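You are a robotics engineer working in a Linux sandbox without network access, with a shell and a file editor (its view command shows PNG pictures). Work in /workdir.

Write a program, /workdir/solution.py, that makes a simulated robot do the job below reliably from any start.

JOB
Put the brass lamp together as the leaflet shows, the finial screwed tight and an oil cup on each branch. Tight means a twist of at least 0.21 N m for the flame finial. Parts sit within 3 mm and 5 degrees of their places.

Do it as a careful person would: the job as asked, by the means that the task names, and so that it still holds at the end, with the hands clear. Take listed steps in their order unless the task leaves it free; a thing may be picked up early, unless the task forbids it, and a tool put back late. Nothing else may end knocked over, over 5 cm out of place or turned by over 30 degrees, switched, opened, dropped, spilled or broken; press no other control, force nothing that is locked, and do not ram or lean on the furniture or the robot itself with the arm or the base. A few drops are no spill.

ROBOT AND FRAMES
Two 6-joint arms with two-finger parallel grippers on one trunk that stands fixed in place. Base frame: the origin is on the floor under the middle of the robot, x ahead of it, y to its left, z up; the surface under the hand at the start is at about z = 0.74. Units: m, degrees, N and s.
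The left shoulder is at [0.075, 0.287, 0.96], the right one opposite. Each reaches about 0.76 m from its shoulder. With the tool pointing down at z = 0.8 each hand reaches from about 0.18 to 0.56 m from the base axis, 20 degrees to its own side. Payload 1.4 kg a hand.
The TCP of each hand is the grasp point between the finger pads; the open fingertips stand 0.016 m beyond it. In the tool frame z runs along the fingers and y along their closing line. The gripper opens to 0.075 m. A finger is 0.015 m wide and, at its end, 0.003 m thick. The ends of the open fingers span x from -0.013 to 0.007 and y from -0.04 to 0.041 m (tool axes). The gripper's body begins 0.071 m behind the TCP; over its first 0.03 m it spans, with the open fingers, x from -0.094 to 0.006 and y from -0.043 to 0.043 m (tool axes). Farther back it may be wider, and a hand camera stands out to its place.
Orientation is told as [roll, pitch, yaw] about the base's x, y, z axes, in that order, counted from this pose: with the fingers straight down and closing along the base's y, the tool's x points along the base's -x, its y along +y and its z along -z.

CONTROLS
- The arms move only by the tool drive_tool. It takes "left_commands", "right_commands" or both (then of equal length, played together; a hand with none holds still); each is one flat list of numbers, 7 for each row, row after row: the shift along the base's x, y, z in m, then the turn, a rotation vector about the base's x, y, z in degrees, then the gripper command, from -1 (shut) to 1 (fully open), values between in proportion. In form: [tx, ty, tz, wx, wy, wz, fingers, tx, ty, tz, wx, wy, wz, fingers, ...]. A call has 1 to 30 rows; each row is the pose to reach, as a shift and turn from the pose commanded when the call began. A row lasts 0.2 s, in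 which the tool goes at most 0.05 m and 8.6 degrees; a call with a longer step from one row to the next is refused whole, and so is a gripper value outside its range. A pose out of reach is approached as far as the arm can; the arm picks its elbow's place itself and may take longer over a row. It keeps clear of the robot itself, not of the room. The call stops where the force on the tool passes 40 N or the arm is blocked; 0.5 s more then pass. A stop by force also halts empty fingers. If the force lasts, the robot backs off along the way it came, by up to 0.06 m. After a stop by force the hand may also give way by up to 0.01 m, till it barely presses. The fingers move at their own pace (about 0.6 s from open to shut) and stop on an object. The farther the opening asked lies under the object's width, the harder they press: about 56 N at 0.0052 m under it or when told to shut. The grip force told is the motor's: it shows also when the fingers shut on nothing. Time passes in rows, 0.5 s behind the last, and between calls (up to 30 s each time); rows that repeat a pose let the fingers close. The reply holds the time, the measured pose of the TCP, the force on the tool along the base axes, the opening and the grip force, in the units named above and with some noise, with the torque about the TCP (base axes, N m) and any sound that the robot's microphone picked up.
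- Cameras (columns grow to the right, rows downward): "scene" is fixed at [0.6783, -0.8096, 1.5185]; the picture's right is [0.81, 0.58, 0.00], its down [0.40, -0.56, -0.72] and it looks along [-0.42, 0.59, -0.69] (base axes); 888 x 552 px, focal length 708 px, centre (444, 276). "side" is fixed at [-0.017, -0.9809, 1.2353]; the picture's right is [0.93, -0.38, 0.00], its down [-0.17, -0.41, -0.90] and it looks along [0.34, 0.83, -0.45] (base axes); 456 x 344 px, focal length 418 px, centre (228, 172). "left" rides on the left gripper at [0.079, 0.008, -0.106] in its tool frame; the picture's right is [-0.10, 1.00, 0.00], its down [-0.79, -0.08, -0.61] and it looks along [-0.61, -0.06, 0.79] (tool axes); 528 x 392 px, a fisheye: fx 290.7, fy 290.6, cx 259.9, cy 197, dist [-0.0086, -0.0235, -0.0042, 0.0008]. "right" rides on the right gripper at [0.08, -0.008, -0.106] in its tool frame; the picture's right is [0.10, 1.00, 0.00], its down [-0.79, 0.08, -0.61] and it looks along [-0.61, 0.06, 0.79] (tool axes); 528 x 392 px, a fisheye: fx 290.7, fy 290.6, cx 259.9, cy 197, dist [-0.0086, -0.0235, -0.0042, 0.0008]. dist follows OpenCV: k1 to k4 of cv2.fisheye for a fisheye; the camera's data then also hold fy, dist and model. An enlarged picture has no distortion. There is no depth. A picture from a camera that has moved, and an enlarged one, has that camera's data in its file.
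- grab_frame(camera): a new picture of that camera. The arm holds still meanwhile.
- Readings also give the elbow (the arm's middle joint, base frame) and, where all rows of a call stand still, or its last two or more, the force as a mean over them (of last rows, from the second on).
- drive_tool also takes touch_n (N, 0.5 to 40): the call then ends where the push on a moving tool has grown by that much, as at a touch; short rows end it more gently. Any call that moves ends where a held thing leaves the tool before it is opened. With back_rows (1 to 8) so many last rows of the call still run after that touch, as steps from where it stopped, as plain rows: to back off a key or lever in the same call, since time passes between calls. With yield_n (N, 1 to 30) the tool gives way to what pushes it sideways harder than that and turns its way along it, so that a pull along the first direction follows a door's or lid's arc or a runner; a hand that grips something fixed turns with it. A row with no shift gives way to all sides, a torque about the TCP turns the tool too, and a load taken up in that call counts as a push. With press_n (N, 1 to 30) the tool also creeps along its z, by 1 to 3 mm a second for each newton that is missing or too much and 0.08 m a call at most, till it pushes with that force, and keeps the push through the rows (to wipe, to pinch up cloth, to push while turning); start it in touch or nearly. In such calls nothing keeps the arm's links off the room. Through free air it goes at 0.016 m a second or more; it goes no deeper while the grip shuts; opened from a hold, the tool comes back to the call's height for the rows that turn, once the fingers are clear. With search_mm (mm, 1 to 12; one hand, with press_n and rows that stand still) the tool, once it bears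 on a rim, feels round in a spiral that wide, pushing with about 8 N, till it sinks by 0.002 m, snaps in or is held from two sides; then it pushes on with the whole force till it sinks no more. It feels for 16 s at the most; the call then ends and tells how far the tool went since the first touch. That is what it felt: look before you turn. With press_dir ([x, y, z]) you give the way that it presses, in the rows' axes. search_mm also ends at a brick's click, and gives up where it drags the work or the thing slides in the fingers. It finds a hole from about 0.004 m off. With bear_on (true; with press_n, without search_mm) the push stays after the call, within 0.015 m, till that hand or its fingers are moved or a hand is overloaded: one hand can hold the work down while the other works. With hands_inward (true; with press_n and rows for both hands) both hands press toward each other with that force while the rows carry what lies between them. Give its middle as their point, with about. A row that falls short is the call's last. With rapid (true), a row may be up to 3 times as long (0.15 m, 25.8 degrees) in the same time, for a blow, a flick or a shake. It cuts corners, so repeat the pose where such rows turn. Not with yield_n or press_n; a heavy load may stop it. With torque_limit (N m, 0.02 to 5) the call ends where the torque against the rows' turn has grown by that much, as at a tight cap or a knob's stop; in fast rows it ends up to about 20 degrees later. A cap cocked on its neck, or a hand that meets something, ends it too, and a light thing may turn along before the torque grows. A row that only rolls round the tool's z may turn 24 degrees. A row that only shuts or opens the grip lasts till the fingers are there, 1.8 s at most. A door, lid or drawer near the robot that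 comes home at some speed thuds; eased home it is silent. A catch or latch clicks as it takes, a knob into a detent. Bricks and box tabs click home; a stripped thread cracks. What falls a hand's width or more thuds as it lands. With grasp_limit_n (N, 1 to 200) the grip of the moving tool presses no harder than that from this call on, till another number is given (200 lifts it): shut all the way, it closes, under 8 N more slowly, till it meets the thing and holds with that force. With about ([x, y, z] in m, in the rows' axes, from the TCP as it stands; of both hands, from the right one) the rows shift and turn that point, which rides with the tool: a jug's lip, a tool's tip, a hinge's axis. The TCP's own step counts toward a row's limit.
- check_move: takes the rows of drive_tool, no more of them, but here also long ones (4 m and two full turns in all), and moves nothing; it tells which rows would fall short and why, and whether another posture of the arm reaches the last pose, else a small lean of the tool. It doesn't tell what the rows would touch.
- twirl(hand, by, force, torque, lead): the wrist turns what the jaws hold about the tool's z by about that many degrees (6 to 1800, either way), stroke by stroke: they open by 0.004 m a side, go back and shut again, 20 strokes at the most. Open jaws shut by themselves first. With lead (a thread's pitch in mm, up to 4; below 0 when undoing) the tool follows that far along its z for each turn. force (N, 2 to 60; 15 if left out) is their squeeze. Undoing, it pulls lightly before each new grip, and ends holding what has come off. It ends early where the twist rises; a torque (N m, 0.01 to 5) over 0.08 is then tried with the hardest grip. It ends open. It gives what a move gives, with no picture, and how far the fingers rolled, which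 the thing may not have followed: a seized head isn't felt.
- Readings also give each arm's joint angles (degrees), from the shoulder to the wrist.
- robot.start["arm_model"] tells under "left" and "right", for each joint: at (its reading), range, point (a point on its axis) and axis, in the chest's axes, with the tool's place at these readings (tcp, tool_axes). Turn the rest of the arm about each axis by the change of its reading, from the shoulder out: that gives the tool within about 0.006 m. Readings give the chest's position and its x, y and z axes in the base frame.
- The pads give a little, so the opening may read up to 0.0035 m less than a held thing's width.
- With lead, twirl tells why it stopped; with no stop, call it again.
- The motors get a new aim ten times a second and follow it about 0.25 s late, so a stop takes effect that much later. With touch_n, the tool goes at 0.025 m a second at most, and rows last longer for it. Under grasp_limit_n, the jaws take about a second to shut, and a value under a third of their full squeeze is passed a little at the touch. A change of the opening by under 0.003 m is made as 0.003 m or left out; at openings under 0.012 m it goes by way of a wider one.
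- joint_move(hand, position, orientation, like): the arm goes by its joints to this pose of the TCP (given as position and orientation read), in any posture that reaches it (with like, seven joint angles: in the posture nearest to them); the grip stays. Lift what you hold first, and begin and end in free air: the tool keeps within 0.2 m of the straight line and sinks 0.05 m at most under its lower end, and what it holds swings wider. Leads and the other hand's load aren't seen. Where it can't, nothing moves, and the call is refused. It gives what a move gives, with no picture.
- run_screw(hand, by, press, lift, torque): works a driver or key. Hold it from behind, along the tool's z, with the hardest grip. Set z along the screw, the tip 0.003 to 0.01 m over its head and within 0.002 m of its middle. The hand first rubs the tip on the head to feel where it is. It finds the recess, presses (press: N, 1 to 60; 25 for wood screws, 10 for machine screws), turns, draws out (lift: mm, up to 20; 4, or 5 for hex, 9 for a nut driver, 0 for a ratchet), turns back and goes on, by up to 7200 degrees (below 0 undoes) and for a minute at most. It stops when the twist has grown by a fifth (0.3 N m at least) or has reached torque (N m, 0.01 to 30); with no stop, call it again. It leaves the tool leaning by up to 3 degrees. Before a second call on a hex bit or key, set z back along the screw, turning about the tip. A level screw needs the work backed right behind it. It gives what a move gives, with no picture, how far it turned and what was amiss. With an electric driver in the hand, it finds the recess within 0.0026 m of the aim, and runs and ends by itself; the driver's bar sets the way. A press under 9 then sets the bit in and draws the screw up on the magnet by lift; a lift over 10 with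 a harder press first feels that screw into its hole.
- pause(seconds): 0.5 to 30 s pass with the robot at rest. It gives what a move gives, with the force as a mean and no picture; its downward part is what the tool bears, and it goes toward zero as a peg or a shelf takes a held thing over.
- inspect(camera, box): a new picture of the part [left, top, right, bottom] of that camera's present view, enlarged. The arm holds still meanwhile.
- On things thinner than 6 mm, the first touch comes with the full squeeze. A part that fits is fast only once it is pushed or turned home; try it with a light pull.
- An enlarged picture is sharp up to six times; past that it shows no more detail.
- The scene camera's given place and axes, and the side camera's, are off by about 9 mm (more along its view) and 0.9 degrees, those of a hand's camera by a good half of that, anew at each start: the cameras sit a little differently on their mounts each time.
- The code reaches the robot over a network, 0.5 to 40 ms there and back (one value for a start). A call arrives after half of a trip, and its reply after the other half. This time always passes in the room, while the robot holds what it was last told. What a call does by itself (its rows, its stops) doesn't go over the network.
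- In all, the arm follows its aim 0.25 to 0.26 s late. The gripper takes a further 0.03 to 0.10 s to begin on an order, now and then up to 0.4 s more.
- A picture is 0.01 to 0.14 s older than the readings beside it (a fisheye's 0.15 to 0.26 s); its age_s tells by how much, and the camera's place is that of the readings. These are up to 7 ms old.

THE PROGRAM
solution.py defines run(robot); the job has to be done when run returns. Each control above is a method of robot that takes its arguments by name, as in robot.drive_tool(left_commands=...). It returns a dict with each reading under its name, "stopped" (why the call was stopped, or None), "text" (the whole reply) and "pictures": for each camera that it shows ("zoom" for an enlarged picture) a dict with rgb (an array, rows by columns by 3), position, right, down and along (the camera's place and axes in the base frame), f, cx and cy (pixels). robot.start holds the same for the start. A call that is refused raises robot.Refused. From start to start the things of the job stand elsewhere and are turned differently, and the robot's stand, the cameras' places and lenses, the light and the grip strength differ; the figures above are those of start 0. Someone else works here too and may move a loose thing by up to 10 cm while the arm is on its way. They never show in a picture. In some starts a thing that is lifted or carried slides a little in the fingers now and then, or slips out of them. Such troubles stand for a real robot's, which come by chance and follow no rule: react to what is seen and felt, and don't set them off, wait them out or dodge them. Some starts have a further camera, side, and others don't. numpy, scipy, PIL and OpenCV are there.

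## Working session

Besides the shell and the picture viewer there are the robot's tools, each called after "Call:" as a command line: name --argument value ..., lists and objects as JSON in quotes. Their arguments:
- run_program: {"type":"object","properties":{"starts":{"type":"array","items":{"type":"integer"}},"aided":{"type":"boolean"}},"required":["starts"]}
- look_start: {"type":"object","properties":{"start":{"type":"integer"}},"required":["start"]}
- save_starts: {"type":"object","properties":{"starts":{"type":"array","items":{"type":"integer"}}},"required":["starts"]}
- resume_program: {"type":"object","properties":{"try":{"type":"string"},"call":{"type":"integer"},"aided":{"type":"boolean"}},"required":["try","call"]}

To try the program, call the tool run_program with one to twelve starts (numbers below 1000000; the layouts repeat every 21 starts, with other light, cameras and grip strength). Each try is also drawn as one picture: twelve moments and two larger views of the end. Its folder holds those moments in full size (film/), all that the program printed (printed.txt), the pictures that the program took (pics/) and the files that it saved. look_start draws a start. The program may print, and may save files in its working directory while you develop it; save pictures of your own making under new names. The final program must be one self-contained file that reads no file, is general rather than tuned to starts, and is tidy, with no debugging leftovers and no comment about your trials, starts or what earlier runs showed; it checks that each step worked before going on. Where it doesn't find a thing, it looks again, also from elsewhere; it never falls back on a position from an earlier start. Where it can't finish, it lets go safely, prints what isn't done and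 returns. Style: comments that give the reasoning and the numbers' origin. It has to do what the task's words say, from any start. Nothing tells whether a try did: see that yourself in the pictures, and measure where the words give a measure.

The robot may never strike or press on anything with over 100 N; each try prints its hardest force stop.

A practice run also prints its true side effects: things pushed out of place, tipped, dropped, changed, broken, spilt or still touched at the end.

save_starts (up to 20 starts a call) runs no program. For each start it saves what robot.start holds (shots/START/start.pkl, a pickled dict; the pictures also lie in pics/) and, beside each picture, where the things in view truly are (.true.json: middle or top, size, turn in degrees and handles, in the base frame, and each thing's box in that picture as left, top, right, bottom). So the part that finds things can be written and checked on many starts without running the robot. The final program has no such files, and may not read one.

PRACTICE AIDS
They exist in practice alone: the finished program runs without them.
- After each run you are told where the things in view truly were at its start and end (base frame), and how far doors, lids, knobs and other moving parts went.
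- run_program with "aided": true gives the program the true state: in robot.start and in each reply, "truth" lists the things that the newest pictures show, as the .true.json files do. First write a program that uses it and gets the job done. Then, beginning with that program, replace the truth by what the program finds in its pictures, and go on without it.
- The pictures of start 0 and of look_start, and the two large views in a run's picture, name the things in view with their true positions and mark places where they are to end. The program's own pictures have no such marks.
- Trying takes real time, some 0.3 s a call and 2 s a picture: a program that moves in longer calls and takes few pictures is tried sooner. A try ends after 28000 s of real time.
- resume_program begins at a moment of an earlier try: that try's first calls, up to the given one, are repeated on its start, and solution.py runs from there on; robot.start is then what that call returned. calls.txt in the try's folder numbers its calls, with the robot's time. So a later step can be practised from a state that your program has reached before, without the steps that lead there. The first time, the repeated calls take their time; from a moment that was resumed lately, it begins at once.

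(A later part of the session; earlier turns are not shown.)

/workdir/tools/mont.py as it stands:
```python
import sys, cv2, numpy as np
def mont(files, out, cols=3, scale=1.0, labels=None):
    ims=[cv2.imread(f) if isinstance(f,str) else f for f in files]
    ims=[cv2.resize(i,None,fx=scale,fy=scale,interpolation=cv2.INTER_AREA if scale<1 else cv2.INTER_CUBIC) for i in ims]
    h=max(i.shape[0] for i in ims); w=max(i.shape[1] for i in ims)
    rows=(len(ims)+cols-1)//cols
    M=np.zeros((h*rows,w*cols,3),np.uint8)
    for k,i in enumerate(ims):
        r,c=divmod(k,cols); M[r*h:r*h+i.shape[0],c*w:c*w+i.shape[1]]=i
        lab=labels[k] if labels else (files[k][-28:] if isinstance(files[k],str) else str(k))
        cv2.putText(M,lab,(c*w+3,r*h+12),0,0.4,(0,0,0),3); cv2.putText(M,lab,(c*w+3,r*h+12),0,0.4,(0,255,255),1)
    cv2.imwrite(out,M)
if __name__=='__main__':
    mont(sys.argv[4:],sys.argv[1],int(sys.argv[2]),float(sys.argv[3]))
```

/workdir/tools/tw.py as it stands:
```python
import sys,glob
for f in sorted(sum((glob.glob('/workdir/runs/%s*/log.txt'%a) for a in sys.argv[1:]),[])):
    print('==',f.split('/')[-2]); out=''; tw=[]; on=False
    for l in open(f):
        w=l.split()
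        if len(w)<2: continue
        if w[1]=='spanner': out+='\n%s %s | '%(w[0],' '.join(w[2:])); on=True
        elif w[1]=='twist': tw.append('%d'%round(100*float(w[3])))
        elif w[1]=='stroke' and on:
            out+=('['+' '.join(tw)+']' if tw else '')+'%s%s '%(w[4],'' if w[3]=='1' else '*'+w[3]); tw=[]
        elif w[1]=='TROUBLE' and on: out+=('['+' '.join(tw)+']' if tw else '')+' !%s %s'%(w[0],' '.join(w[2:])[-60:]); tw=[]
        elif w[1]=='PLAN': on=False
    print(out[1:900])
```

Call:
run_program --starts '[133,134,135,136,137,138,139,140,141,142,143,144]'

```text
start 133: the program ran to its end; ended at 1555 s after 1488 calls; force stops 0; side effects: none; picture: runs/039_start133/film.png
truly, at the start (base frame, m): lamp foot middle [0.451, 0.046, 0.849], turned -90.0 degrees; drip dish middle [0.547, 0.211, 0.75], turned 8.0 degrees; stout lamp stem middle [0.428, 0.201, 0.76], turned -97.0 degrees; branch ring middle [0.357, 0.25, 0.749], turned -97.0 degrees; slim lamp stem middle [0.375, 0.427, 0.765], turned 56.0 degrees; star oil bowl middle [0.513, 0.491, 0.753], turned 155.0 degrees; lamp bead middle [0.429, 0.378, 0.747], turned -85.0 degrees; lamp branch middle [0.348, 0.174, 0.748], turned -3.0 degrees; small oil cup middle [0.582, 0.074, 0.754], turned 126.0 degrees; lamp branch middle [0.317, -0.197, 0.748], turned -96.0 degrees; small oil cup middle [0.403, -0.185, 0.754], turned -36.0 degrees; lamp branch middle [0.725, -0.071, 0.748], turned -168.0 degrees; small oil cup middle [0.322, -0.015, 0.754], turned 161.0 degrees; lamp branch middle [0.407, -0.289, 0.748], turned 101.0 degrees; small oil cup middle [0.681, -0.191, 0.754], turned 90.0 degrees; flame finial middle [0.531, 0.363, 0.749], turned 166.0 degrees
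truly, at the end (base frame, m): lamp foot middle [0.451, 0.046, 0.849], turned -90.0 degrees; drip dish middle [0.451, 0.046, 0.79], turned 22.0 degrees; stout lamp stem middle [0.451, 0.046, 0.82], turned -83.0 degrees; branch ring middle [0.451, 0.046, 0.849], turned 174.0 degrees; slim lamp stem middle [0.451, 0.046, 0.883], turned -144.0 degrees; star oil bowl middle [0.451, 0.046, 0.921], turned 119.0 degrees; lamp bead middle [0.451, 0.046, 0.941], turned -123.0 degrees; lamp branch middle [0.502, 0.041, 0.864], turned -6.0 degrees; small oil cup middle [0.46, 0.127, 0.89], turned 128.0 degrees; lamp branch middle [0.446, -0.005, 0.864], turned -96.0 degrees; small oil cup middle [0.444, -0.034, 0.89], turned 76.0 degrees; lamp branch middle [0.4, 0.052, 0.864], turned 174.0 degrees; small oil cup middle [0.371, 0.055, 0.89], turned 85.0 degrees; lamp branch middle [0.457, 0.098, 0.864], turned 84.0 degrees; small oil cup middle [0.533, 0.039, 0.89], turned 160.0 degrees; flame finial middle [0.451, 0.046, 0.978], turned 3.0 degrees
Mishap in fitting a branch: the right arm is held up.
The lamp is together and its finial is tight.

start 134: the program ran to its end; ended at 1978 s after 2062 calls; force stops 0; side effects: none; picture: runs/039_start134/film.png
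truly, at the start (base frame, m): lamp foot middle [0.486, -0.028, 0.849], turned -88.0 degrees; drip dish middle [0.49, 0.217, 0.75], turned -116.0 degrees; stout lamp stem middle [0.468, 0.325, 0.76], turned -76.0 degrees; branch ring middle [0.367, 0.143, 0.749], turned -175.0 degrees; slim lamp stem middle [0.414, 0.349, 0.765], turned -171.0 degrees; star oil bowl middle [0.574, 0.367, 0.753], turned 142.0 degrees; lamp bead middle [0.377, 0.271, 0.747], turned -69.0 degrees; lamp branch middle [0.648, 0.11, 0.748], turned 118.0 degrees; small oil cup middle [0.353, -0.177, 0.754], turned 64.0 degrees; lamp branch middle [0.65, -0.259, 0.748], turned 57.0 degrees; small oil cup middle [0.347, -0.428, 0.754], turned 114.0 degrees; lamp branch middle [0.495, -0.264, 0.768], turned 1.0 degrees; small oil cup middle [0.376, -0.303, 0.754], turned -77.0 degrees; lamp branch middle [0.528, -0.335, 0.767], turned 32.0 degrees; small oil cup middle [0.519, -0.418, 0.754], turned 86.0 degrees; flame finial middle [0.632, -0.096, 0.749], turned -28.0 degrees
truly, at the end (base frame, m): lamp foot middle [0.487, -0.028, 0.849], turned -88.0 degrees; drip dish middle [0.486, -0.028, 0.79], turned -173.0 degrees; stout lamp stem middle [0.487, -0.028, 0.82], turned -166.0 degrees; branch ring middle [0.486, -0.028, 0.849], turned -141.0 degrees; slim lamp stem middle [0.486, -0.028, 0.883], turned 121.0 degrees; star oil bowl middle [0.486, -0.028, 0.921], turned 68.0 degrees; lamp bead middle [0.487, -0.028, 0.941], turned -73.0 degrees; lamp branch middle [0.454, 0.012, 0.864], turned 129.0 degrees; small oil cup middle [0.436, 0.035, 0.89], turned 72.0 degrees; lamp branch middle [0.526, 0.004, 0.864], turned 39.0 degrees; small oil cup middle [0.55, 0.023, 0.89], turned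 -37.0 degrees; lamp branch middle [0.519, -0.068, 0.864], turned -51.0 degrees; small oil cup middle [0.724, 0.22, 0.756], turned -75.0 degrees; lamp branch middle [0.446, -0.06, 0.864], turned -141.0 degrees; small oil cup middle [0.424, -0.079, 0.89], turned 161.0 degrees; flame finial middle [0.486, -0.028, 0.978], turned 60.0 degrees
Mishap in fitting a cup: the cup is not where it was.
Mishap in looking the lamp over: a cup is not on its seat.
Mishap in fitting a cup: a cup is not on its seat.
Mishap in fitting a cup: a cup is not on its seat.
Mishap in fitting a cup: a cup is not on its seat.
Mishap in fitting a cup: a cup is not on its seat.
Mishap in fitting a cup: a cup is not on its seat.
Mishap in fitting a cup: a cup is not on its seat.
Mishap in fitting a cup: the cup is not where it was.
Mishap in fitting a cup: the cup is not where it was.
Mishap in fitting a cup: not found: cup.
Not done: fitting a cup, looking the lamp over.

start 135: the program ran to its end; ended at 1530 s after 1345 calls; force stops 0; side effects: none; picture: runs/039_start135/film.png
truly, at the start (base frame, m): lamp foot middle [0.35, -0.11, 0.849], turned -90.0 degrees; drip dish middle [0.384, 0.051, 0.75], turned -87.0 degrees; stout lamp stem middle [0.523, 0.017, 0.76], turned -88.0 degrees; branch ring middle [0.347, 0.328, 0.749], turned 170.0 degrees; slim lamp stem middle [0.218, 0.209, 0.765], turned 93.0 degrees; star oil bowl middle [0.418, 0.193, 0.753], turned -173.0 degrees; lamp bead middle [0.275, 0.128, 0.747], turned 129.0 degrees; lamp branch middle [0.267, 0.033, 0.748], turned -80.0 degrees; small oil cup middle [0.481, -0.054, 0.754], turned -64.0 degrees; lamp branch middle [0.444, -0.384, 0.767], turned -130.0 degrees; small oil cup middle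 [0.512, -0.492, 0.754], turned -101.0 degrees; lamp branch middle [0.235, -0.113, 0.748], turned -109.0 degrees; small oil cup middle [0.527, -0.145, 0.754], turned 5.0 degrees; lamp branch middle [0.388, -0.576, 0.748], turned 7.0 degrees; small oil cup middle [0.263, -0.374, 0.754], turned 129.0 degrees; flame finial middle [0.53, -0.308, 0.749], turned -111.0 degrees
truly, at the end (base frame, m): lamp foot middle [0.35, -0.11, 0.849], turned -90.0 degrees; drip dish middle [0.35, -0.111, 0.79], turned -98.0 degrees; stout lamp stem middle [0.35, -0.111, 0.82], turned -141.0 degrees; branch ring middle [0.35, -0.111, 0.849], turned 69.0 degrees; slim lamp stem middle [0.35, -0.111, 0.883], turned -63.0 degrees; star oil bowl middle [0.35, -0.11, 0.921], turned 177.0 degrees; lamp bead middle [0.35, -0.11, 0.941], turned 83.0 degrees; lamp branch middle [0.332, -0.159, 0.864], turned -111.0 degrees; small oil cup middle [0.275, -0.082, 0.89], turned -41.0 degrees; lamp branch middle [0.302, -0.093, 0.864], turned 159.0 degrees; small oil cup middle [0.38, -0.035, 0.89], turned -26.0 degrees; lamp branch middle [0.398, -0.129, 0.864], turned -21.0 degrees; small oil cup middle [0.321, -0.186, 0.89], turned -2.0 degrees; lamp branch middle [0.369, -0.063, 0.864], turned 69.0 degrees; small oil cup middle [0.426, -0.14, 0.89], turned 114.0 degrees; flame finial middle [0.35, -0.11, 0.978], turned -180.0 degrees
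The lamp is together and its finial is tight.

start 136: the program ran to its end; ended at 1405 s after 1400 calls; force stops 0; side effects: none; picture: runs/039_start136/film.png
truly, at the start (base frame, m): lamp foot middle [0.499, -0.044, 0.849], turned -87.0 degrees; drip dish middle [0.615, 0.105, 0.75], turned -86.0 degrees; stout lamp stem middle [0.387, 0.36, 0.76], turned -136.0 degrees; branch ring middle [0.44, 0.175, 0.749], turned -6.0 degrees; slim lamp stem middle [0.638, 0.296, 0.765], turned -87.0 degrees; star oil bowl middle [0.492, 0.371, 0.753], turned 22.0 degrees; lamp bead middle [0.369, 0.234, 0.747], turned 20.0 degrees; lamp branch middle [0.637, -0.018, 0.748], turned -39.0 degrees; small oil cup middle [0.376, -0.13, 0.754], turned -180.0 degrees; lamp branch middle [0.371, -0.014, 0.748], turned -77.0 degrees; small oil cup middle [0.459, -0.406, 0.754], turned -94.0 degrees; lamp branch middle [0.614, -0.268, 0.767], turned 161.0 degrees; small oil cup middle [0.365, -0.277, 0.754], turned 132.0 degrees; lamp branch middle [0.609, -0.398, 0.748], turned 65.0 degrees; small oil cup middle [0.414, -0.52, 0.754], turned -9.0 degrees; flame finial middle [0.453, -0.187, 0.749], turned 109.0 degrees
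truly, at the end (base frame, m): lamp foot middle [0.499, -0.044, 0.849], turned -87.0 degrees; drip dish middle [0.499, -0.045, 0.79], turned -84.0 degrees; stout lamp stem middle [0.499, -0.045, 0.82], turned -151.0 degrees; branch ring middle [0.499, -0.044, 0.849], turned 55.0 degrees; slim lamp stem middle [0.499, -0.045, 0.883], turned -110.0 degrees; star oil bowl middle [0.499, -0.045, 0.921], turned 2.0 degrees; lamp bead middle [0.499, -0.044, 0.941], turned -34.0 degrees; lamp branch middle [0.541, -0.073, 0.864], turned -35.0 degrees; small oil cup middle [0.433, 0.002, 0.89], turned -157.0 degrees; lamp branch middle [0.457, -0.014, 0.864], turned 145.0 degrees; small oil cup middle [0.453, -0.111, 0.89], turned 19.0 degrees; lamp branch middle [0.47, -0.086, 0.864], turned -125.0 degrees; small oil cup middle [0.546, 0.022, 0.89], turned 133.0 degrees; lamp branch middle [0.528, -0.002, 0.864], turned 55.0 degrees; small oil cup middle [0.566, -0.09, 0.89], turned 150.0 degrees; flame finial middle [0.499, -0.045, 0.978], turned 50.0 degrees
The lamp is together and its finial is tight.

start 137: the program ran to its end; ended at 1482 s after 1511 calls; force stops 0; side effects: none; picture: runs/039_start137/film.png
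truly, at the start (base frame, m): lamp foot middle [0.456, 0.033, 0.849], turned 96.0 degrees; drip dish middle [0.427, 0.256, 0.75], turned -106.0 degrees; stout lamp stem middle [0.388, 0.438, 0.76], turned -27.0 degrees; branch ring middle [0.313, 0.198, 0.749], turned 27.0 degrees; slim lamp stem middle [0.547, 0.239, 0.765], turned -128.0 degrees; star oil bowl middle [0.567, 0.434, 0.753], turned 130.0 degrees; lamp bead middle [0.613, 0.165, 0.747], turned 112.0 degrees; lamp branch middle [0.609, -0.09, 0.748], turned 104.0 degrees; small oil cup middle [0.587, 0.087, 0.754], turned -16.0 degrees; lamp branch middle [0.308, 0.041, 0.748], turned -53.0 degrees; small oil cup middle [0.676, -0.218, 0.754], turned -63.0 degrees; lamp branch middle [0.419, -0.356, 0.748], turned -107.0 degrees; small oil cup middle [0.401, -0.208, 0.754], turned -166.0 degrees; lamp branch middle [0.382, -0.12, 0.748], turned 76.0 degrees; small oil cup middle [0.482, -0.354, 0.754], turned -64.0 degrees; flame finial middle [0.338, -0.028, 0.749], turned 9.0 degrees
truly, at the end (base frame, m): lamp foot middle [0.457, 0.033, 0.849], turned 95.0 degrees; drip dish middle [0.457, 0.033, 0.79], turned -107.0 degrees; stout lamp stem middle [0.457, 0.032, 0.82], turned -56.0 degrees; branch ring middle [0.456, 0.032, 0.849], turned 101.0 degrees; slim lamp stem middle [0.457, 0.033, 0.883], turned -76.0 degrees; star oil bowl middle [0.457, 0.033, 0.921], turned 57.0 degrees; lamp bead middle [0.457, 0.034, 0.941], turned 96.0 degrees; lamp branch middle [0.447, 0.083, 0.864], turned 101.0 degrees; small oil cup middle [0.537, 0.047, 0.89], turned -14.0 degrees; lamp branch middle [0.507, 0.042, 0.864], turned 11.0 degrees; small oil cup middle [0.473, -0.047, 0.89], turned -26.0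 degrees; lamp branch middle [0.467, -0.018, 0.864], turned -79.0 degrees; small oil cup middle [0.442, 0.112, 0.89], turned -171.0 degrees; lamp branch middle [0.406, 0.023, 0.864], turned -169.0 degrees; small oil cup middle [0.377, 0.018, 0.89], turned 22.0 degrees; flame finial middle [0.457, 0.033, 0.978], turned 22.0 degrees
The lamp is together and its finial is tight.

start 138: the program ran to its end; ended at 1486 s after 1439 calls; force stops 0; side effects: none; picture: runs/039_start138/film.png
truly, at the start (base frame, m): lamp foot middle [0.451, 0.013, 0.849], turned -91.0 degrees; drip dish middle [0.527, 0.181, 0.75], turned -2.0 degrees; stout lamp stem middle [0.433, 0.241, 0.76], turned 62.0 degrees; branch ring middle [0.403, 0.144, 0.749], turned -151.0 degrees; slim lamp stem middle [0.376, 0.219, 0.765], turned -78.0 degrees; star oil bowl middle [0.583, 0.401, 0.753], turned -151.0 degrees; lamp bead middle [0.353, 0.286, 0.747], turned 30.0 degrees; lamp branch middle [0.418, -0.121, 0.766], turned 62.0 degrees; small oil cup middle [0.335, -0.151, 0.754], turned 148.0 degrees; lamp branch middle [0.315, 0.089, 0.748], turned 97.0 degrees; small oil cup middle [0.367, -0.44, 0.754], turned 89.0 degrees; lamp branch middle [0.596, 0.021, 0.748], turned 22.0 degrees; small oil cup middle [0.442, -0.373, 0.754], turned 56.0 degrees; lamp branch middle [0.669, -0.161, 0.748], turned -150.0 degrees; small oil cup middle [0.36, -0.271, 0.754], turned -66.0 degrees; flame finial middle [0.641, 0.22, 0.749], turned 174.0 degrees
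truly, at the end (base frame, m): lamp foot middle [0.451, 0.013, 0.849], turned -91.0 degrees; drip dish middle [0.451, 0.013, 0.79], turned 68.0 degrees; stout lamp stem middle [0.451, 0.014, 0.82], turned 108.0 degrees; branch ring middle [0.45, 0.013, 0.849], turned 3.0 degrees; slim lamp stem middle [0.45, 0.013, 0.883], turned 81.0 degrees; star oil bowl middle [0.45, 0.013, 0.921], turned 177.0 degrees; lamp bead middle [0.45, 0.013, 0.941], turned -67.0 degrees; lamp branch middle [0.454, -0.038, 0.864], turned -87.0 degrees; small oil cup middle [0.446, 0.094, 0.89], turned 147.0 degrees; lamp branch middle [0.399, 0.01, 0.864], turned -177.0 degrees; small oil cup middle [0.37, 0.009, 0.89], turned -161.0 degrees; lamp branch middle [0.501, 0.017, 0.864], turned 4.0 degrees; small oil cup middle [0.456, -0.067, 0.89], turned 66.0 degrees; lamp branch middle [0.447, 0.065, 0.864], turned 93.0 degrees; small oil cup middle [0.532, 0.019, 0.89], turned 21.0 degrees; flame finial middle [0.451, 0.013, 0.978], turned 51.0 degrees
Mishap in fitting a branch: the left arm was stopped: stopped in row 5 (left hand): the held thing left the tool; the commanded pose is now the measured one.
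Mishap in fitting a cup: the right arm was stopped: stopped in row 7 (right hand): the held thing left the tool; the commanded pose is now the measured one.
The lamp is together and its finial is tight.

start 139: the program ran to its end; ended at 2038 s after 2112 calls; force stops 0; side effects: none; picture: runs/039_start139/film.png
truly, at the start (base frame, m): lamp foot middle [0.489, -0.042, 0.849], turned -91.0 degrees; drip dish middle [0.449, 0.285, 0.75], turned -72.0 degrees; stout lamp stem middle [0.362, -0.056, 0.76], turned -71.0 degrees; branch ring middle [0.659, -0.023, 0.749], turned 86.0 degrees; slim lamp stem middle [0.534, 0.105, 0.765], turned 35.0 degrees; star oil bowl middle [0.625, 0.283, 0.753], turned -37.0 degrees; lamp bead middle [0.386, 0.154, 0.747], turned 90.0 degrees; lamp branch middle [0.499, -0.413, 0.748], turned -11.0 degrees; small oil cup middle [0.599, 0.128, 0.754], turned -16.0 degrees; lamp branch middle [0.619, -0.26, 0.766], turned -136.0 degrees; small oil cup middle [0.433, -0.325, 0.754], turned -58.0 degrees; lamp branch middle [0.671, -0.426, 0.748], turned 151.0 degrees; small oil cup middle [0.38, -0.21, 0.754], turned 20.0 degrees; lamp branch middle [0.444, -0.192, 0.753], turned 79.0 degrees; small oil cup middle [0.528, -0.512, 0.754], turned -57.0 degrees; flame finial middle [0.419, 0.086, 0.749], turned -33.0 degrees
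truly, at the end (base frame, m): lamp foot middle [0.489, -0.042, 0.849], turned -91.0 degrees; drip dish middle [0.489, -0.043, 0.79], turned -37.0 degrees; stout lamp stem middle [0.489, -0.043, 0.82], turned -8.0 degrees; branch ring middle [0.489, -0.042, 0.849], turned 125.0 degrees; slim lamp stem middle [0.489, -0.043, 0.883], turned 70.0 degrees; star oil bowl middle [0.489, -0.042, 0.921], turned -71.0 degrees; lamp bead middle [0.489, -0.042, 0.941], turned 37.0 degrees; lamp branch middle [0.531, -0.013, 0.864], turned 35.0 degrees; small oil cup middle [0.443, 0.024, 0.89], turned -47.0 degrees; lamp branch middle [0.519, -0.084, 0.864], turned -55.0 degrees; small oil cup middle [0.537, -0.108, 0.89], turned -31.0 degrees; lamp branch middle [0.459, 0.0, 0.864], turned 125.0 degrees; small oil cup middle [0.556, 0.004, 0.89], turned -37.0 degrees; lamp branch middle [0.447, -0.072, 0.864], turned -145.0 degrees; small oil cup middle [0.423, -0.088, 0.89], turned 11.0 degrees; flame finial middle [0.489, -0.042, 0.978], turned -74.0 degrees
Mishap in fitting a stout: the left arm was stopped: stopped in row 5 (left hand): the held thing left the tool; the commanded pose is now the measured one.
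Mishap in fitting a branch: the right arm was stopped: stopped in row 8 (right hand): the held thing left the tool; the commanded pose is now the measured one.
Mishap in looking the lamp over: a cup is not on its seat.
Mishap in fitting a cup: a cup is not on its seat.
Mishap in fitting a cup: a cup is not on its seat.
Mishap in fitting a cup: a cup is not on its seat.
Mishap in fitting a cup: a cup is not on its seat.
Mishap in fitting a cup: a cup is not on its seat.
Mishap in fitting a cup: a cup is not on its seat.
Mishap in fitting a cup: a cup is not on its seat.
Mishap in fitting a cup: a cup is not on its seat.
Mishap in fitting a cup: a cup is not on its seat.
Mishap in fitting a cup: a cup is not on its seat.
Mishap in fitting a cup: a cup is not on its seat.
Not done: fitting a cup, looking the lamp over.

start 140: the program ran to its end; ended at 1458 s after 1411 calls; force stops 0; side effects: none; picture: runs/039_start140/film.png
truly, at the start (base frame, m): lamp foot middle [0.45, -0.01, 0.849], turned -90.0 degrees; drip dish middle [0.625, 0.138, 0.75], turned 121.0 degrees; stout lamp stem middle [0.377, 0.098, 0.76], turned 179.0 degrees; branch ring middle [0.529, 0.302, 0.749], turned -168.0 degrees; slim lamp stem middle [0.483, 0.119, 0.765], turned -22.0 degrees; star oil bowl middle [0.375, 0.327, 0.753], turned 129.0 degrees; lamp bead middle [0.516, 0.397, 0.747], turned -100.0 degrees; lamp branch middle [0.351, -0.294, 0.748], turned -42.0 degrees; small oil cup middle [0.59, -0.008, 0.754], turned -20.0 degrees; lamp branch middle [0.614, -0.374, 0.748], turned 45.0 degrees; small oil cup middle [0.402, -0.134, 0.754], turned 24.0 degrees; lamp branch middle [0.326, -0.136, 0.748], turned -96.0 degrees; small oil cup middle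 [0.706, -0.182, 0.754], turned 105.0 degrees; lamp branch middle [0.456, -0.414, 0.748], turned -47.0 degrees; small oil cup middle [0.356, -0.407, 0.754], turned 157.0 degrees; flame finial middle [0.327, -0.039, 0.749], turned 16.0 degrees
truly, at the end (base frame, m): lamp foot middle [0.45, -0.01, 0.849], turned -90.0 degrees; drip dish middle [0.45, -0.011, 0.79], turned 61.0 degrees; stout lamp stem middle [0.451, -0.01, 0.82], turned 180.0 degrees; branch ring middle [0.45, -0.011, 0.849], turned -136.0 degrees; slim lamp stem middle [0.45, -0.011, 0.883], turned 99.0 degrees; star oil bowl middle [0.451, -0.01, 0.921], turned 7.0 degrees; lamp bead middle [0.45, -0.01, 0.941], turned -177.0 degrees; lamp branch middle [0.413, -0.046, 0.864], turned -136.0 degrees; small oil cup middle [0.509, 0.045, 0.89], turned 4.0 degrees; lamp branch middle [0.487, 0.025, 0.864], turned 43.0 degrees; small oil cup middle [0.395, 0.048, 0.89], turned -73.0 degrees; lamp branch middle [0.415, 0.027, 0.864], turned 134.0 degrees; small oil cup middle [0.506, -0.069, 0.89], turned 163.0 degrees; lamp branch middle [0.485, -0.048, 0.864], turned -46.0 degrees; small oil cup middle [0.392, -0.067, 0.89], turned 166.0 degrees; flame finial middle [0.45, -0.01, 0.978], turned -30.0 degrees
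Mishap in fitting a branch: the right arm is held up.
Mishap in fitting a branch: the left arm was stopped: stopped in row 4 (left hand): the held thing left the tool; the commanded pose is now the measured one.
The lamp is together and its finial is tight.

start 141: the program ran to its end; ended at 1552 s after 1567 calls; force stops 0; side effects: none; picture: runs/039_start141/film.png
truly, at the start (base frame, m): lamp foot middle [0.45, 0.09, 0.849], turned -90.0 degrees; drip dish middle [0.572, 0.279, 0.75], turned 167.0 degrees; stout lamp stem middle [0.359, 0.297, 0.76], turned 180.0 degrees; branch ring middle [0.434, 0.27, 0.749], turned -147.0 degrees; slim lamp stem middle [0.461, 0.362, 0.765], turned 51.0 degrees; star oil bowl middle [0.593, 0.427, 0.753], turned 130.0 degrees; lamp bead middle [0.53, 0.574, 0.747], turned -76.0 degrees; lamp branch middle [0.631, -0.162, 0.748], turned 67.0 degrees; small oil cup middle [0.341, -0.053, 0.754], turned -101.0 degrees; lamp branch middle [0.435, -0.085, 0.748], turned 75.0 degrees; small oil cup middle [0.574, 0.031, 0.754], turned 169.0 degrees; lamp branch middle [0.593, 0.105, 0.748], turned -176.0 degrees; small oil cup middle [0.383, -0.166, 0.754], turned -124.0 degrees; lamp branch middle [0.689, 0.022, 0.748], turned -122.0 degrees; small oil cup middle [0.458, -0.282, 0.754], turned 75.0 degrees; flame finial middle [0.328, 0.186, 0.749], turned 162.0 degrees
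truly, at the end (base frame, m): lamp foot middle [0.444, 0.094, 0.849], turned -100.0 degrees; drip dish middle [0.444, 0.094, 0.79], turned 68.0 degrees; stout lamp stem middle [0.444, 0.094, 0.82], turned -131.0 degrees; branch ring middle [0.444, 0.094, 0.849], turned 167.0 degrees; slim lamp stem middle [0.444, 0.094, 0.883], turned -101.0 degrees; star oil bowl middle [0.444, 0.094, 0.921], turned 80.0 degrees; lamp bead middle [0.444, 0.094, 0.941], turned -136.0 degrees; lamp branch middle [0.394, 0.106, 0.864], turned 167.0 degrees; small oil cup middle [0.427, 0.015, 0.89], turned -109.0 degrees; lamp branch middle [0.433, 0.044, 0.864], turned -103.0 degrees; small oil cup middle [0.523, 0.075, 0.89], turned 166.0 degrees; lamp branch middle [0.456, 0.144, 0.864], turned 77.0 degrees; small oil cup middle [0.464, 0.173, 0.89], turned 179.0 degrees; lamp branch middle [0.494, 0.082, 0.864], turned -13.0 degrees; small oil cup middle [0.366, 0.114, 0.89], turned 41.0 degrees; flame finial middle [0.444, 0.094, 0.978], turned 54.0 degrees
Mishap in fitting a cup: the cup is not in the fingers as it should be.
The lamp is together and its finial is tight.

start 142: the program ran to its end; ended at 1444 s after 1383 calls; force stops 0; side effects: none; picture: runs/039_start142/film.png
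truly, at the start (base frame, m): lamp foot middle [0.45, -0.11, 0.849], turned -90.0 degrees; drip dish middle [0.578, 0.047, 0.75], turned -93.0 degrees; stout lamp stem middle [0.593, -0.14, 0.76], turned -1.0 degrees; branch ring middle [0.353, 0.089, 0.749], turned -61.0 degrees; slim lamp stem middle [0.664, -0.098, 0.765], turned 171.0 degrees; star oil bowl middle [0.617, 0.224, 0.753], turned 120.0 degrees; lamp bead middle [0.518, 0.186, 0.747], turned 109.0 degrees; lamp branch middle [0.638, -0.332, 0.748], turned 86.0 degrees; small oil cup middle [0.407, -0.226, 0.754], turned -2.0 degrees; lamp branch middle [0.457, -0.575, 0.748], turned -159.0 degrees; small oil cup middle [0.332, -0.402, 0.754], turned -65.0 degrees; lamp branch middle [0.385, -0.294, 0.748], turned -23.0 degrees; small oil cup middle [0.325, -0.067, 0.754], turned 158.0 degrees; lamp branch middle [0.505, -0.481, 0.748], turned 155.0 degrees; small oil cup middle [0.432, -0.47, 0.754], turned -13.0 degrees; flame finial middle [0.393, 0.211, 0.749], turned 80.0 degrees
truly, at the end (base frame, m): lamp foot middle [0.45, -0.11, 0.849], turned -90.0 degrees; drip dish middle [0.45, -0.11, 0.79], turned -128.0 degrees; stout lamp stem middle [0.45, -0.11, 0.82], turned 10.0 degrees; branch ring middle [0.45, -0.11, 0.849], turned -93.0 degrees; slim lamp stem middle [0.45, -0.11, 0.883], turned 136.0 degrees; star oil bowl middle [0.45, -0.11, 0.921], turned 72.0 degrees; lamp bead middle [0.45, -0.11, 0.941], turned 48.0 degrees; lamp branch middle [0.501, -0.113, 0.864], turned -3.0 degrees; small oil cup middle [0.531, -0.114, 0.89], turned -26.0 degrees; lamp branch middle [0.399, -0.107, 0.864], turned 177.0 degrees; small oil cup middle [0.446, -0.191, 0.89], turned -42.0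 degrees; lamp branch middle [0.453, -0.059, 0.864], turned 87.0 degrees; small oil cup middle [0.455, -0.029, 0.89], turned 147.0 degrees; lamp branch middle [0.447, -0.161, 0.864], turned -93.0 degrees; small oil cup middle [0.369, -0.105, 0.89], turned -40.0 degrees; flame finial middle [0.45, -0.11, 0.978], turned 53.0 degrees
The lamp is together and its finial is tight.

start 143: the program ran to its end; ended at 1537 s after 1495 calls; force stops 0; side effects: none; picture: runs/039_start143/film.png
truly, at the start (base frame, m): lamp foot middle [0.526, 0.009, 0.849], turned -93.0 degrees; drip dish middle [0.555, 0.166, 0.75], turned -4.0 degrees; stout lamp stem middle [0.416, 0.269, 0.76], turned -99.0 degrees; branch ring middle [0.378, 0.022, 0.749], turned 14.0 degrees; slim lamp stem middle [0.511, 0.34, 0.765], turned -178.0 degrees; star oil bowl middle [0.353, 0.428, 0.753], turned 164.0 degrees; lamp bead middle [0.355, 0.262, 0.747], turned 98.0 degrees; lamp branch middle [0.403, -0.141, 0.748], turned 87.0 degrees; small oil cup middle [0.662, -0.139, 0.754], turned -78.0 degrees; lamp branch middle [0.48, -0.151, 0.753], turned -85.0 degrees; small oil cup middle [0.43, -0.409, 0.754], turned 83.0 degrees; lamp branch middle [0.688, -0.004, 0.748], turned 72.0 degrees; small oil cup middle [0.566, -0.362, 0.754], turned -103.0 degrees; lamp branch middle [0.464, -0.284, 0.748], turned -1.0 degrees; small oil cup middle [0.37, -0.269, 0.754], turned -91.0 degrees; flame finial middle [0.448, 0.156, 0.749], turned 36.0 degrees
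truly, at the end (base frame, m): lamp foot middle [0.526, 0.009, 0.849], turned -93.0 degrees; drip dish middle [0.527, 0.008, 0.79], turned -52.0 degrees; stout lamp stem middle [0.527, 0.008, 0.82], turned 158.0 degrees; branch ring middle [0.526, 0.008, 0.849], turned -151.0 degrees; slim lamp stem middle [0.526, 0.008, 0.883], turned -93.0 degrees; star oil bowl middle [0.526, 0.008, 0.921], turned 160.0 degrees; lamp bead middle [0.526, 0.008, 0.941], turned 13.0 degrees; lamp branch middle [0.501, 0.053, 0.864], turned 119.0 degrees; small oil cup middle [0.597, 0.048, 0.89], turned -37.0 degrees; lamp branch middle [0.571, 0.033, 0.864], turned 29.0 degrees; small oil cup middle [0.566, -0.062, 0.89], turned 152.0 degrees; lamp branch middle [0.481, -0.017, 0.864], turned -151.0 degrees; small oil cup middle [0.455, -0.032, 0.89], turned -53.0 degrees; lamp branch middle [0.551, -0.037, 0.864], turned -61.0 degrees; small oil cup middle [0.487, 0.078, 0.89], turned -98.0 degrees; flame finial middle [0.526, 0.009, 0.978], turned 0.0 degrees
The lamp is together and its finial is tight.

start 144: the program ran to its end; ended at 1887 s after 1837 calls; force stops 0; side effects: none; picture: runs/039_start144/film.png
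truly, at the start (base frame, m): lamp foot middle [0.497, 0.046, 0.849], turned -88.0 degrees; drip dish middle [0.652, 0.236, 0.75], turned -28.0 degrees; stout lamp stem middle [0.641, 0.063, 0.76], turned -92.0 degrees; branch ring middle [0.473, 0.384, 0.749], turned 93.0 degrees; slim lamp stem middle [0.416, 0.224, 0.765], turned -68.0 degrees; star oil bowl middle [0.661, 0.449, 0.753], turned 120.0 degrees; lamp bead middle [0.495, 0.191, 0.747], turned 81.0 degrees; lamp branch middle [0.577, -0.101, 0.753], turned 8.0 degrees; small oil cup middle [0.441, -0.192, 0.754], turned 97.0 degrees; lamp branch middle [0.595, -0.316, 0.748], turned 57.0 degrees; small oil cup middle [0.419, -0.315, 0.754], turned 35.0 degrees; lamp branch middle [0.743, -0.144, 0.753], turned -31.0 degrees; small oil cup middle [0.362, -0.185, 0.754], turned -99.0 degrees; lamp branch middle [0.729, -0.046, 0.748], turned 98.0 degrees; small oil cup middle [0.409, -0.084, 0.754], turned 42.0 degrees; flame finial middle [0.37, 0.023, 0.749], turned 46.0 degrees
truly, at the end (base frame, m): lamp foot middle [0.496, 0.046, 0.849], turned -90.0 degrees; drip dish middle [0.495, 0.046, 0.79], turned -83.0 degrees; stout lamp stem middle [0.496, 0.046, 0.82], turned -108.0 degrees; branch ring middle [0.496, 0.047, 0.849], turned -56.0 degrees; slim lamp stem middle [0.496, 0.046, 0.883], turned 161.0 degrees; star oil bowl middle [0.496, 0.046, 0.921], turned 87.0 degrees; lamp bead middle [0.495, 0.046, 0.941], turned 78.0 degrees; lamp branch middle [0.453, 0.018, 0.864], turned -146.0 degrees; small oil cup middle [0.541, -0.02, 0.89], turned 154.0 degrees; lamp branch middle [0.468, 0.09, 0.864], turned 124.0 degrees; small oil cup middle [0.429, 0.002, 0.89], turned 38.0 degrees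; lamp branch middle [0.539, 0.075, 0.864], turned 34.0 degrees; small oil cup middle [0.564, 0.091, 0.89], turned -105.0 degrees; lamp branch middle [0.524, 0.004, 0.864], turned -56.0 degrees; small oil cup middle [0.452, 0.114, 0.89], turned 19.0 degrees; flame finial middle [0.496, 0.046, 0.978], turned 49.0 degrees
The lamp is together and its finial is tight.
```

```bash
cd /workdir; cat tools/g.sh tools/l.sh; tools/g.sh 039_start139 "TROUBLE|witnessed cup" 100 | tail -32; tools/g.sh 039_start134 "TROUBLE|witnessed cup" 100 | tail -42
```

```text
#!/bin/bash
# g.sh RUN pattern
grep -v "settle\|^ *File\|^ *[~^]*$" /workdir/runs/$1*/log.txt | grep -E "$2" | cut -c1-${3:-140}
#!/bin/bash
# l.sh RUN_startS from to [cols] : log between two call numbers, without the chatter
awk -v a=$2 -v b=$3 '$1>=a && $1<=b' /workdir/runs/$1*/log.txt | grep -vE "guess|blob|CKPT|SURVEY${5:+|$5}" | sed 's/  */ /g' | cut -c1-${4:-130}
1874 witnessed cup [0 0 0 0 1]
1874 TROUBLE a cup is not on its seat 
1897 witnessed cup [1 0 0 0 1]
1903 witnessed cup [1 0 0 1 0]
1905 witnessed cup [1 1 0]
1911 witnessed cup [0 0 0 0 1]
1911 TROUBLE a cup is not on its seat 
1935 witnessed cup [1 0 0 0 1]
1941 witnessed cup [1 0 0 1 0]
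1943 witnessed cup [1 1 0]
1949 witnessed cup [0 0 0 0 1]
1949 TROUBLE a cup is not on its seat 
1971 witnessed cup [1 0 0 0 1]
1977 witnessed cup [1 0 0 1 0]
1979 witnessed cup [1 1 0]
1985 witnessed cup [0 0 0 0 1]
1985 TROUBLE a cup is not on its seat 
2009 witnessed cup [1 0 0 0 1]
2015 witnessed cup [1 0 0 1 0]
2017 witnessed cup [1 1 0]
2023 witnessed cup [0 0 0 0 1]
2023 TROUBLE a cup is not on its seat 
2046 witnessed cup [1 0 0 0 1]
2052 witnessed cup [1 0 0 1 0]
2054 witnessed cup [1 1 0]
2060 witnessed cup [0 0 0 0 1]
2060 TROUBLE a cup is not on its seat 
2083 witnessed cup [1 0 0 0 1]
2089 witnessed cup [1 0 0 1 0]
2091 witnessed cup [1 1 0]
2097 witnessed cup [0 0 0 0 1]
2097 TROUBLE a cup is not on its seat 
1255 witnessed cup [0 1 1]
1306 witnessed cup [1 1 1]
1315 TROUBLE the cup is not where it was 
1381 witnessed cup [1 1 1]
1480 witnessed cup [0 1 1]
1492 witnessed cup [1 0 0 1 0]
1498 witnessed cup [0 0 0 0 1]
1498 TROUBLE a cup is not on its seat 
1523 witnessed cup [1 0 0 0 1]
1529 witnessed cup [1 0 0 1 0]
1535 witnessed cup [0 0 0 0 1]
1535 TROUBLE a cup is not on its seat 
1559 witnessed cup [1 0 0 0 1]
1565 witnessed cup [1 0 0 1 0]
1571 witnessed cup [0 0 0 0 1]
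1571 TROUBLE a cup is not on its seat 
1595 witnessed cup [1 0 0 0 1]
1601 witnessed cup [1 0 0 1 0]
1607 witnessed cup [0 0 0 0 1]
1607 TROUBLE a cup is not on its seat 
1631 witnessed cup [1 0 0 0 1]
1637 witnessed cup [1 0 0 1 0]
1643 witnessed cup [0 0 0 0 1]
1643 TROUBLE a cup is not on its seat 
1667 witnessed cup [1 0 0 0 1]
1673 witnessed cup [1 0 0 1 0]
1679 witnessed cup [0 0 0 0 1]
1679 TROUBLE a cup is not on its seat 
1703 witnessed cup [1 0 0 0 1]
1709 witnessed cup [1 0 0 1 0]
1715 witnessed cup [0 0 0 0 1]
1715 TROUBLE a cup is not on its seat 
1760 TROUBLE the cup is not where it was 
1841 TROUBLE the cup is not where it was 
2050 TROUBLE not found: cup 
```

```bash
cd /workdir; tools/l.sh 039_start134 1715 1762 120 "face|settle" | head -60; echo ......; tools/g.sh 039_start134 "FOUND|MISSING|TROUBLE|PLAN|RAKE" 130 | tail -9
```

```text
1715 fit#641 right branch q 0.96 sur 0 share 0.72 [ 0.2 -0.3 -0.2] 
1715 fit#642 right cup q 0.88 sur 0 share 1.00 [-0. 0.1 -0.1] 
1715 witnessed cup [0 0 0 0 1]
1715 TROUBLE a cup is not on its seat 
1722 fit#643 scene foot q 0.92 sur 2 share 0.59 [ 0.6 -0.5 0.1] 
1723 fit#644 scene bowl q 0.94 sur 4 share 0.85 [-1.8 1.7 -0.2] 
1724 fit#645 scene dish q 0.89 sur 1 share 0.75 [-0.1 0.1 -0.4] 
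1725 fit#646 scene ring q 0.93 sur 0 share 0.24 [-0. 0. -0.1] 
1725 fit#647 scene branch q 0.76 sur 0 share 0.32 [-0. 0. -0.1] 
1725 fit#648 scene branch q 0.83 sur 0 share 0.50 [-0.2 0. -0. ] 
1725 fit#649 scene branch q 0.79 sur 1 share 0.49 [ 0.3 -0.1 0.3] 
1726 fit#650 scene foot q 0.86 sur 1 share 0.59 [-0. 0. -0.5] 
1728 fit#651 scene foot q 0.86 sur 0 share 0.59 [ 0. 0. -0.1] 
1729 fit#652 scene bowl q 0.93 sur 0 share 0.84 [ 0.2 -0.3 0.3] 
1730 fit#653 scene dish q 0.88 sur 0 share 0.75 [ 0. -0.1 0. ] 
1731 fit#654 scene branch q 0.75 sur 0 share 0.31 [-0.1 -0.1 -0.1] 
1734 fit#655 scene cup! q 0.96 sur 2 share 0.69 [0.1 3.4 0. ] 
1734 FOUND cup scene at [ 61.7 -15.8 74. ] 30
1738 fit#656 right branch q 0.87 sur 2 share 0.88 [-0.9 -0.3 1.6] 
1739 fit#657 right cup q 0.94 sur 1 share 0.60 [ 0.5 0.2 -0.8] 
1744 fit#658 right foot q 0.92 sur 1 share 0.53 [-0.4 1. 0.9] 
1745 fit#659 right bowl q 0.73 sur 2 share 0.83 [ 0.6 -0. 0.2] 
1745 fit#660 right bowl+ q 0.77 sur 2 share 0.82 [ 1.1 0.3 -0.1] REJECTED
1745 fit#661 right bowl+ q 0.79 sur 2 share 0.81 [ 1.1 3.1 -2.2] REJECTED
1746 fit#662 right dish q 0.86 sur 2 share 0.67 [-0.4 -0. 0.6] 
1747 fit#663 right branch q 0.98 sur 0 share 0.50 [-0. 0.2 0.4] 
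1750 fit#664 scene foot q 0.85 sur 0 share 0.60 [-0. 0. -0.3] 
1751 fit#665 scene bowl q 0.93 sur 0 share 0.84 [ 0.2 -0.3 0.1] 
1752 fit#666 scene dish q 0.90 sur 0 share 0.75 [ 0. -0. -0.1] 
1753 fit#667 scene branch q 0.74 sur 0 share 0.33 [-0. 0.1 -0.1] 
1753 fit#668 scene branch+ q 0.75 sur 0 share 0.31 [-0.2 -0. -0. ] REJECTED
1753 fit#669 scene branch+ q 0.60 sur 2 share 0.43 [-4.1 -3.5 0. ] REJECTED
1756 fit#670 scene cup! q 0.95 sur 1 share 0.69 [0.5 1.5 0. ] 
1756 FOUND cup scene at [ 61.7 -15.8 74. ] 31
1756 PLAN cup 0.62 ('right', np.int64(1201), np.int64(7)) 0
1760 fit#671 right cup q 0.15 sur 3 share 1.00 [ 1.5 -0.2 1.7] REJECTED
1760 fit#672 right cup+ q 0.16 sur 2 share 1.00 [-0.7 -1.8 -1.9] REJECTED
1760 fit#673 right cup+ q 0.16 sur 1 share 1.00 [-0.4 -1. -2.5] REJECTED
1760 TROUBLE the cup is not where it was 
......
1734 FOUND cup scene at [ 61.7 -15.8  74. ] 30
1756 FOUND cup scene at [ 61.7 -15.8  74. ] 31
1756 PLAN cup 0.62 ('right', np.int64(1201), np.int64(7)) 0
1760 TROUBLE the cup is not where it was 
1837 FOUND cup scene at [ 61.7 -15.8  74. ] 31
1837 PLAN cup 0.9 ('right', np.int64(293), np.int64(10)) 0
1841 TROUBLE the cup is not where it was 
1858 FOUND cup scene at [ 61.7 -15.8  74. ] 31
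2050 TROUBLE not found: cup 
```

```bash
cd /workdir; python3 tools/tw.py 039 | cut -c1-200; tools/g.sh 039_start141 "LAMP MOVED|TROUBLE|passed|NOT IN|over the top|NO PAIR|FAILED" 140; echo; grep -c "NOT IN" runs/039*/log.txt | grep -v ":0"; grep -h "NOT IN\|over the top\|LAMP MOVED\|NO PAIR\|ENTERING" runs/039*/log.txt | cut -c1-110
```

```text
== 039_start133
897 left 40 [ 32.2 0.9 -30.3 -61.6 -92.8] | 7.65 7.17 6.8 6.37 5.93 5.56 5.07 4.67 4.26 3.83 3.36 2.91 2.47 2.08 1.87 1.36 [3 2 6 -2 -1 -1 -3 -2 -5 6 1 -2 -1]1.32 [-4 -6 -3 1 -2 -1 -1 3 0 -1 -3 1 7 5 
== 039_start134
884 right 50 [ 93.2 61.9 30.7 -0.6 -31.8] | 7.3 6.92 6.57 6.04 5.66 5.22 4.81 4.36 4.03 3.65 3.14 2.8 2.35 1.96 1.63 1.29 [1 -1 1 -3 -3 -3 0 -3 -1 -2]1.05 [-4 3 0 1 5 6 2 4 4 0 3 5 1 -2 2 4 4 2 1 4 2 
== 039_start135
907 right 30 [ 93.6 63.6 33.6 3.6 -26.4] | 8.09 7.68 7.32 6.97 6.73 6.44 6.12 5.94 5.47 4.89 4.6 4.22 3.77 3.48 2.99 2.54 2.23 1.69 1.44 [18 27 34 35 45]1.45 
== 039_start136
825 right 40 [ 95.1 63.8 32.6 1.3 -29.9] | 7.37 6.96 6.61 6.2 5.68 5.27 4.85 4.46 4.05 3.65 3.13 3.01 2.47 1.84 1.48 [-3 0 -4 -3 -1 -2 -4 -3 -3 -3 -5 -8 -6 -6 -1 -8 -6 -3 -2 2 -4 -4 0]1.01 [1 -3 -3 -3
== 039_start137
958 right 60 [100.1 68.9 37.6 6.4 -24.9] | 7.56 7.2 6.81 6.35 5.93 5.5 5.01 4.62 4.21 3.71 3.35 2.97 2.48 2.11 1.75 1.26 [-4 -2 -1 -1 -1 0 3 -6 -1 -4 -5 0 1 -3 -3 -3 0 -4 0 -2 -1 -2 -2 -1 -6]0.87 [-1 
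== 039_start138
877 left 40 [ 23.3 -7.9 -39.2 -70.4 -101.7] | 7.58 7.32 6.86 6.31 5.96 5.59 5.13 4.96 4.3 3.86 3.5 3.01 2.6 2.26 1.75 1.76 1.41 [-4 2 -1 -2 3 -4 2 1 -3 2 -2 -2 3 -1 -3 -3 -1 -1 -4 -2 -2 0 2 0 1]0.68 [
== 039_start139
1029 right 40 [ 96.4 65.2 33.9 2.7 -28.6] | 7.44 6.92 6.55 6.26 5.73 5.24 4.9 4.47 4.01 3.68 3.23 2.82 2.39 1.94 1.56 [-2 -3 -3 -5 -3 -3 -3 2 -4 -5 -1 4 -6 -6 -4 -4 1 -6 -5 -4 -1 -5 -2]1.16 [-8 0 -5 1
== 039_start140
839 left 50 [ 21.3 -10. -41.2 -72.5 -103.7] | 7.42 6.86 6.52 6.07 5.55 5.18 4.8 4.47 3.88 3.59 3.33 2.7 2.42 1.86 1.49 [-4 -1 -7 -1 -1 -3 -2 1 0 -4 0 -4 1 -4 -1 -2 -4 -2 -1 -3 -3 -3 -3 -4 -2]1.11 [6 8
== 039_start141
872 left 50 [ 31.5 0.3 -31. -62.2 -93.5] | 7.32 6.93 6.42 6.06 5.67 5.14 4.78 4.42 3.83 3.56 3.23 2.61 2.27 1.94 1.42 [7 1 4 4 4 4 3 1 1 -1 -5 -2]1.34 [0 4 4 6 5 5 7 7 7 2 4 -1 3 0 2 4 0 -1 1 0 -5 -3 
== 039_start142
825 right 40 [ 85.8 54.6 23.3 -7.9 -39.2] | 7.26 6.95 6.54 6.05 5.59 5.1 4.73 4.43 3.89 3.37 3.12 3.11 2.29 2.32 1.94 1.02 [-3 -2 -3 -3 -5 -2 -6 -5 -2 -5 1]1.24 [1 0 2 3 -1 -1 0 1 2 -1 3 0 1 5 1 2 4 -
== 039_start143
894 left 50 [ 27.9 -2.1 -32.1 -62.1 -92.1] | 7.34 6.95 6.55 6.1 5.74 5.35 4.81 4.36 4.08 3.68 3.21 2.78 2.35 2.02 1.64 1.17 [-2 -2 0 -4 2 9 3 2 2 -3 5 -4 0 -3]1.07 [-1 1 0 1 3 4 5 0 3 5 4 6 4 2 1 3 -1
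== 039_start144
1227 left 50 [ 34.6 3.4 -27.9 -59.1 -90.4] | 7.29 6.71 6.24 6.05 5.69 5.24 4.82 4.04 3.9 3.52 3.18 2.48 2.28 1.68 1.01 [-4 -3 -6 1 -4 1 0 3 5 3 1]1.28 [1 -1 0 3 3 1 3 5 1 3 -1 5 5 7 3 5 -3 3 5 0 -1 6 
1449 TROUBLE the cup is not in the fingers as it should be 

 635 ENTERING FAILED True [ 10.2   5.5  65.2  48.4 -94.7   8.4]
 582 ENTERING FAILED False [ -67.1  124.2  -40.1  358.3 1697.4 1424.2]
```

```bash
cd /workdir; F=runs/039_start134/fits; python3 tools/mont.py v/a.png 6 1 $F/{0642,0655,0657,0670,0671}.jpg; cat runs/039_start134/pics/000_scene.json | cut -c1-200; python3 tools/tw.py 039 | grep -A1 start141 | cut -c190-700; tools/l.sh 039_start141 1040 1130 120 "face|settle|twist" | grep -E "foot|bead|stroke" | tail -12
```

```text
{"position": [-0.2647, 0.6822, 2.3203], "right": [-0.6603, -0.751, 0.0], "down": [-0.6136, 0.5395, -0.5765], "along": [0.433, -0.3807, -0.8171], "f": 758.3, "cx": 444.0, "cy": 276.0, "age_s": 0.13}

 1 0 -5 -3 2 -1 1]0.76 [-1 0 -3 -1 -1 0 -3 -4 0 -2 -4 0 -3]0.95 [0 4 -1 -1 3 1 0 1 1 -2 -2 5 2 1 1 2 2 1 7 1 -1 2 6 1 8]0.4 [-1 -12 9 12 9 16 18 24 22 29 35 20]0.33 [21 26 26 37 41 45]0.25 
1061 fit#367 left bead q 1.00 sur 0 share 0.36 [-0.2 0.2 0. ] 
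1061 stroke 60.0 1 1.34 65.34
1118 fit#369 left bead q 1.00 sur 0 share 0.36 [-0. -0.1 0.2] 
1118 stroke 125.0 1 0.76 -66.91
```

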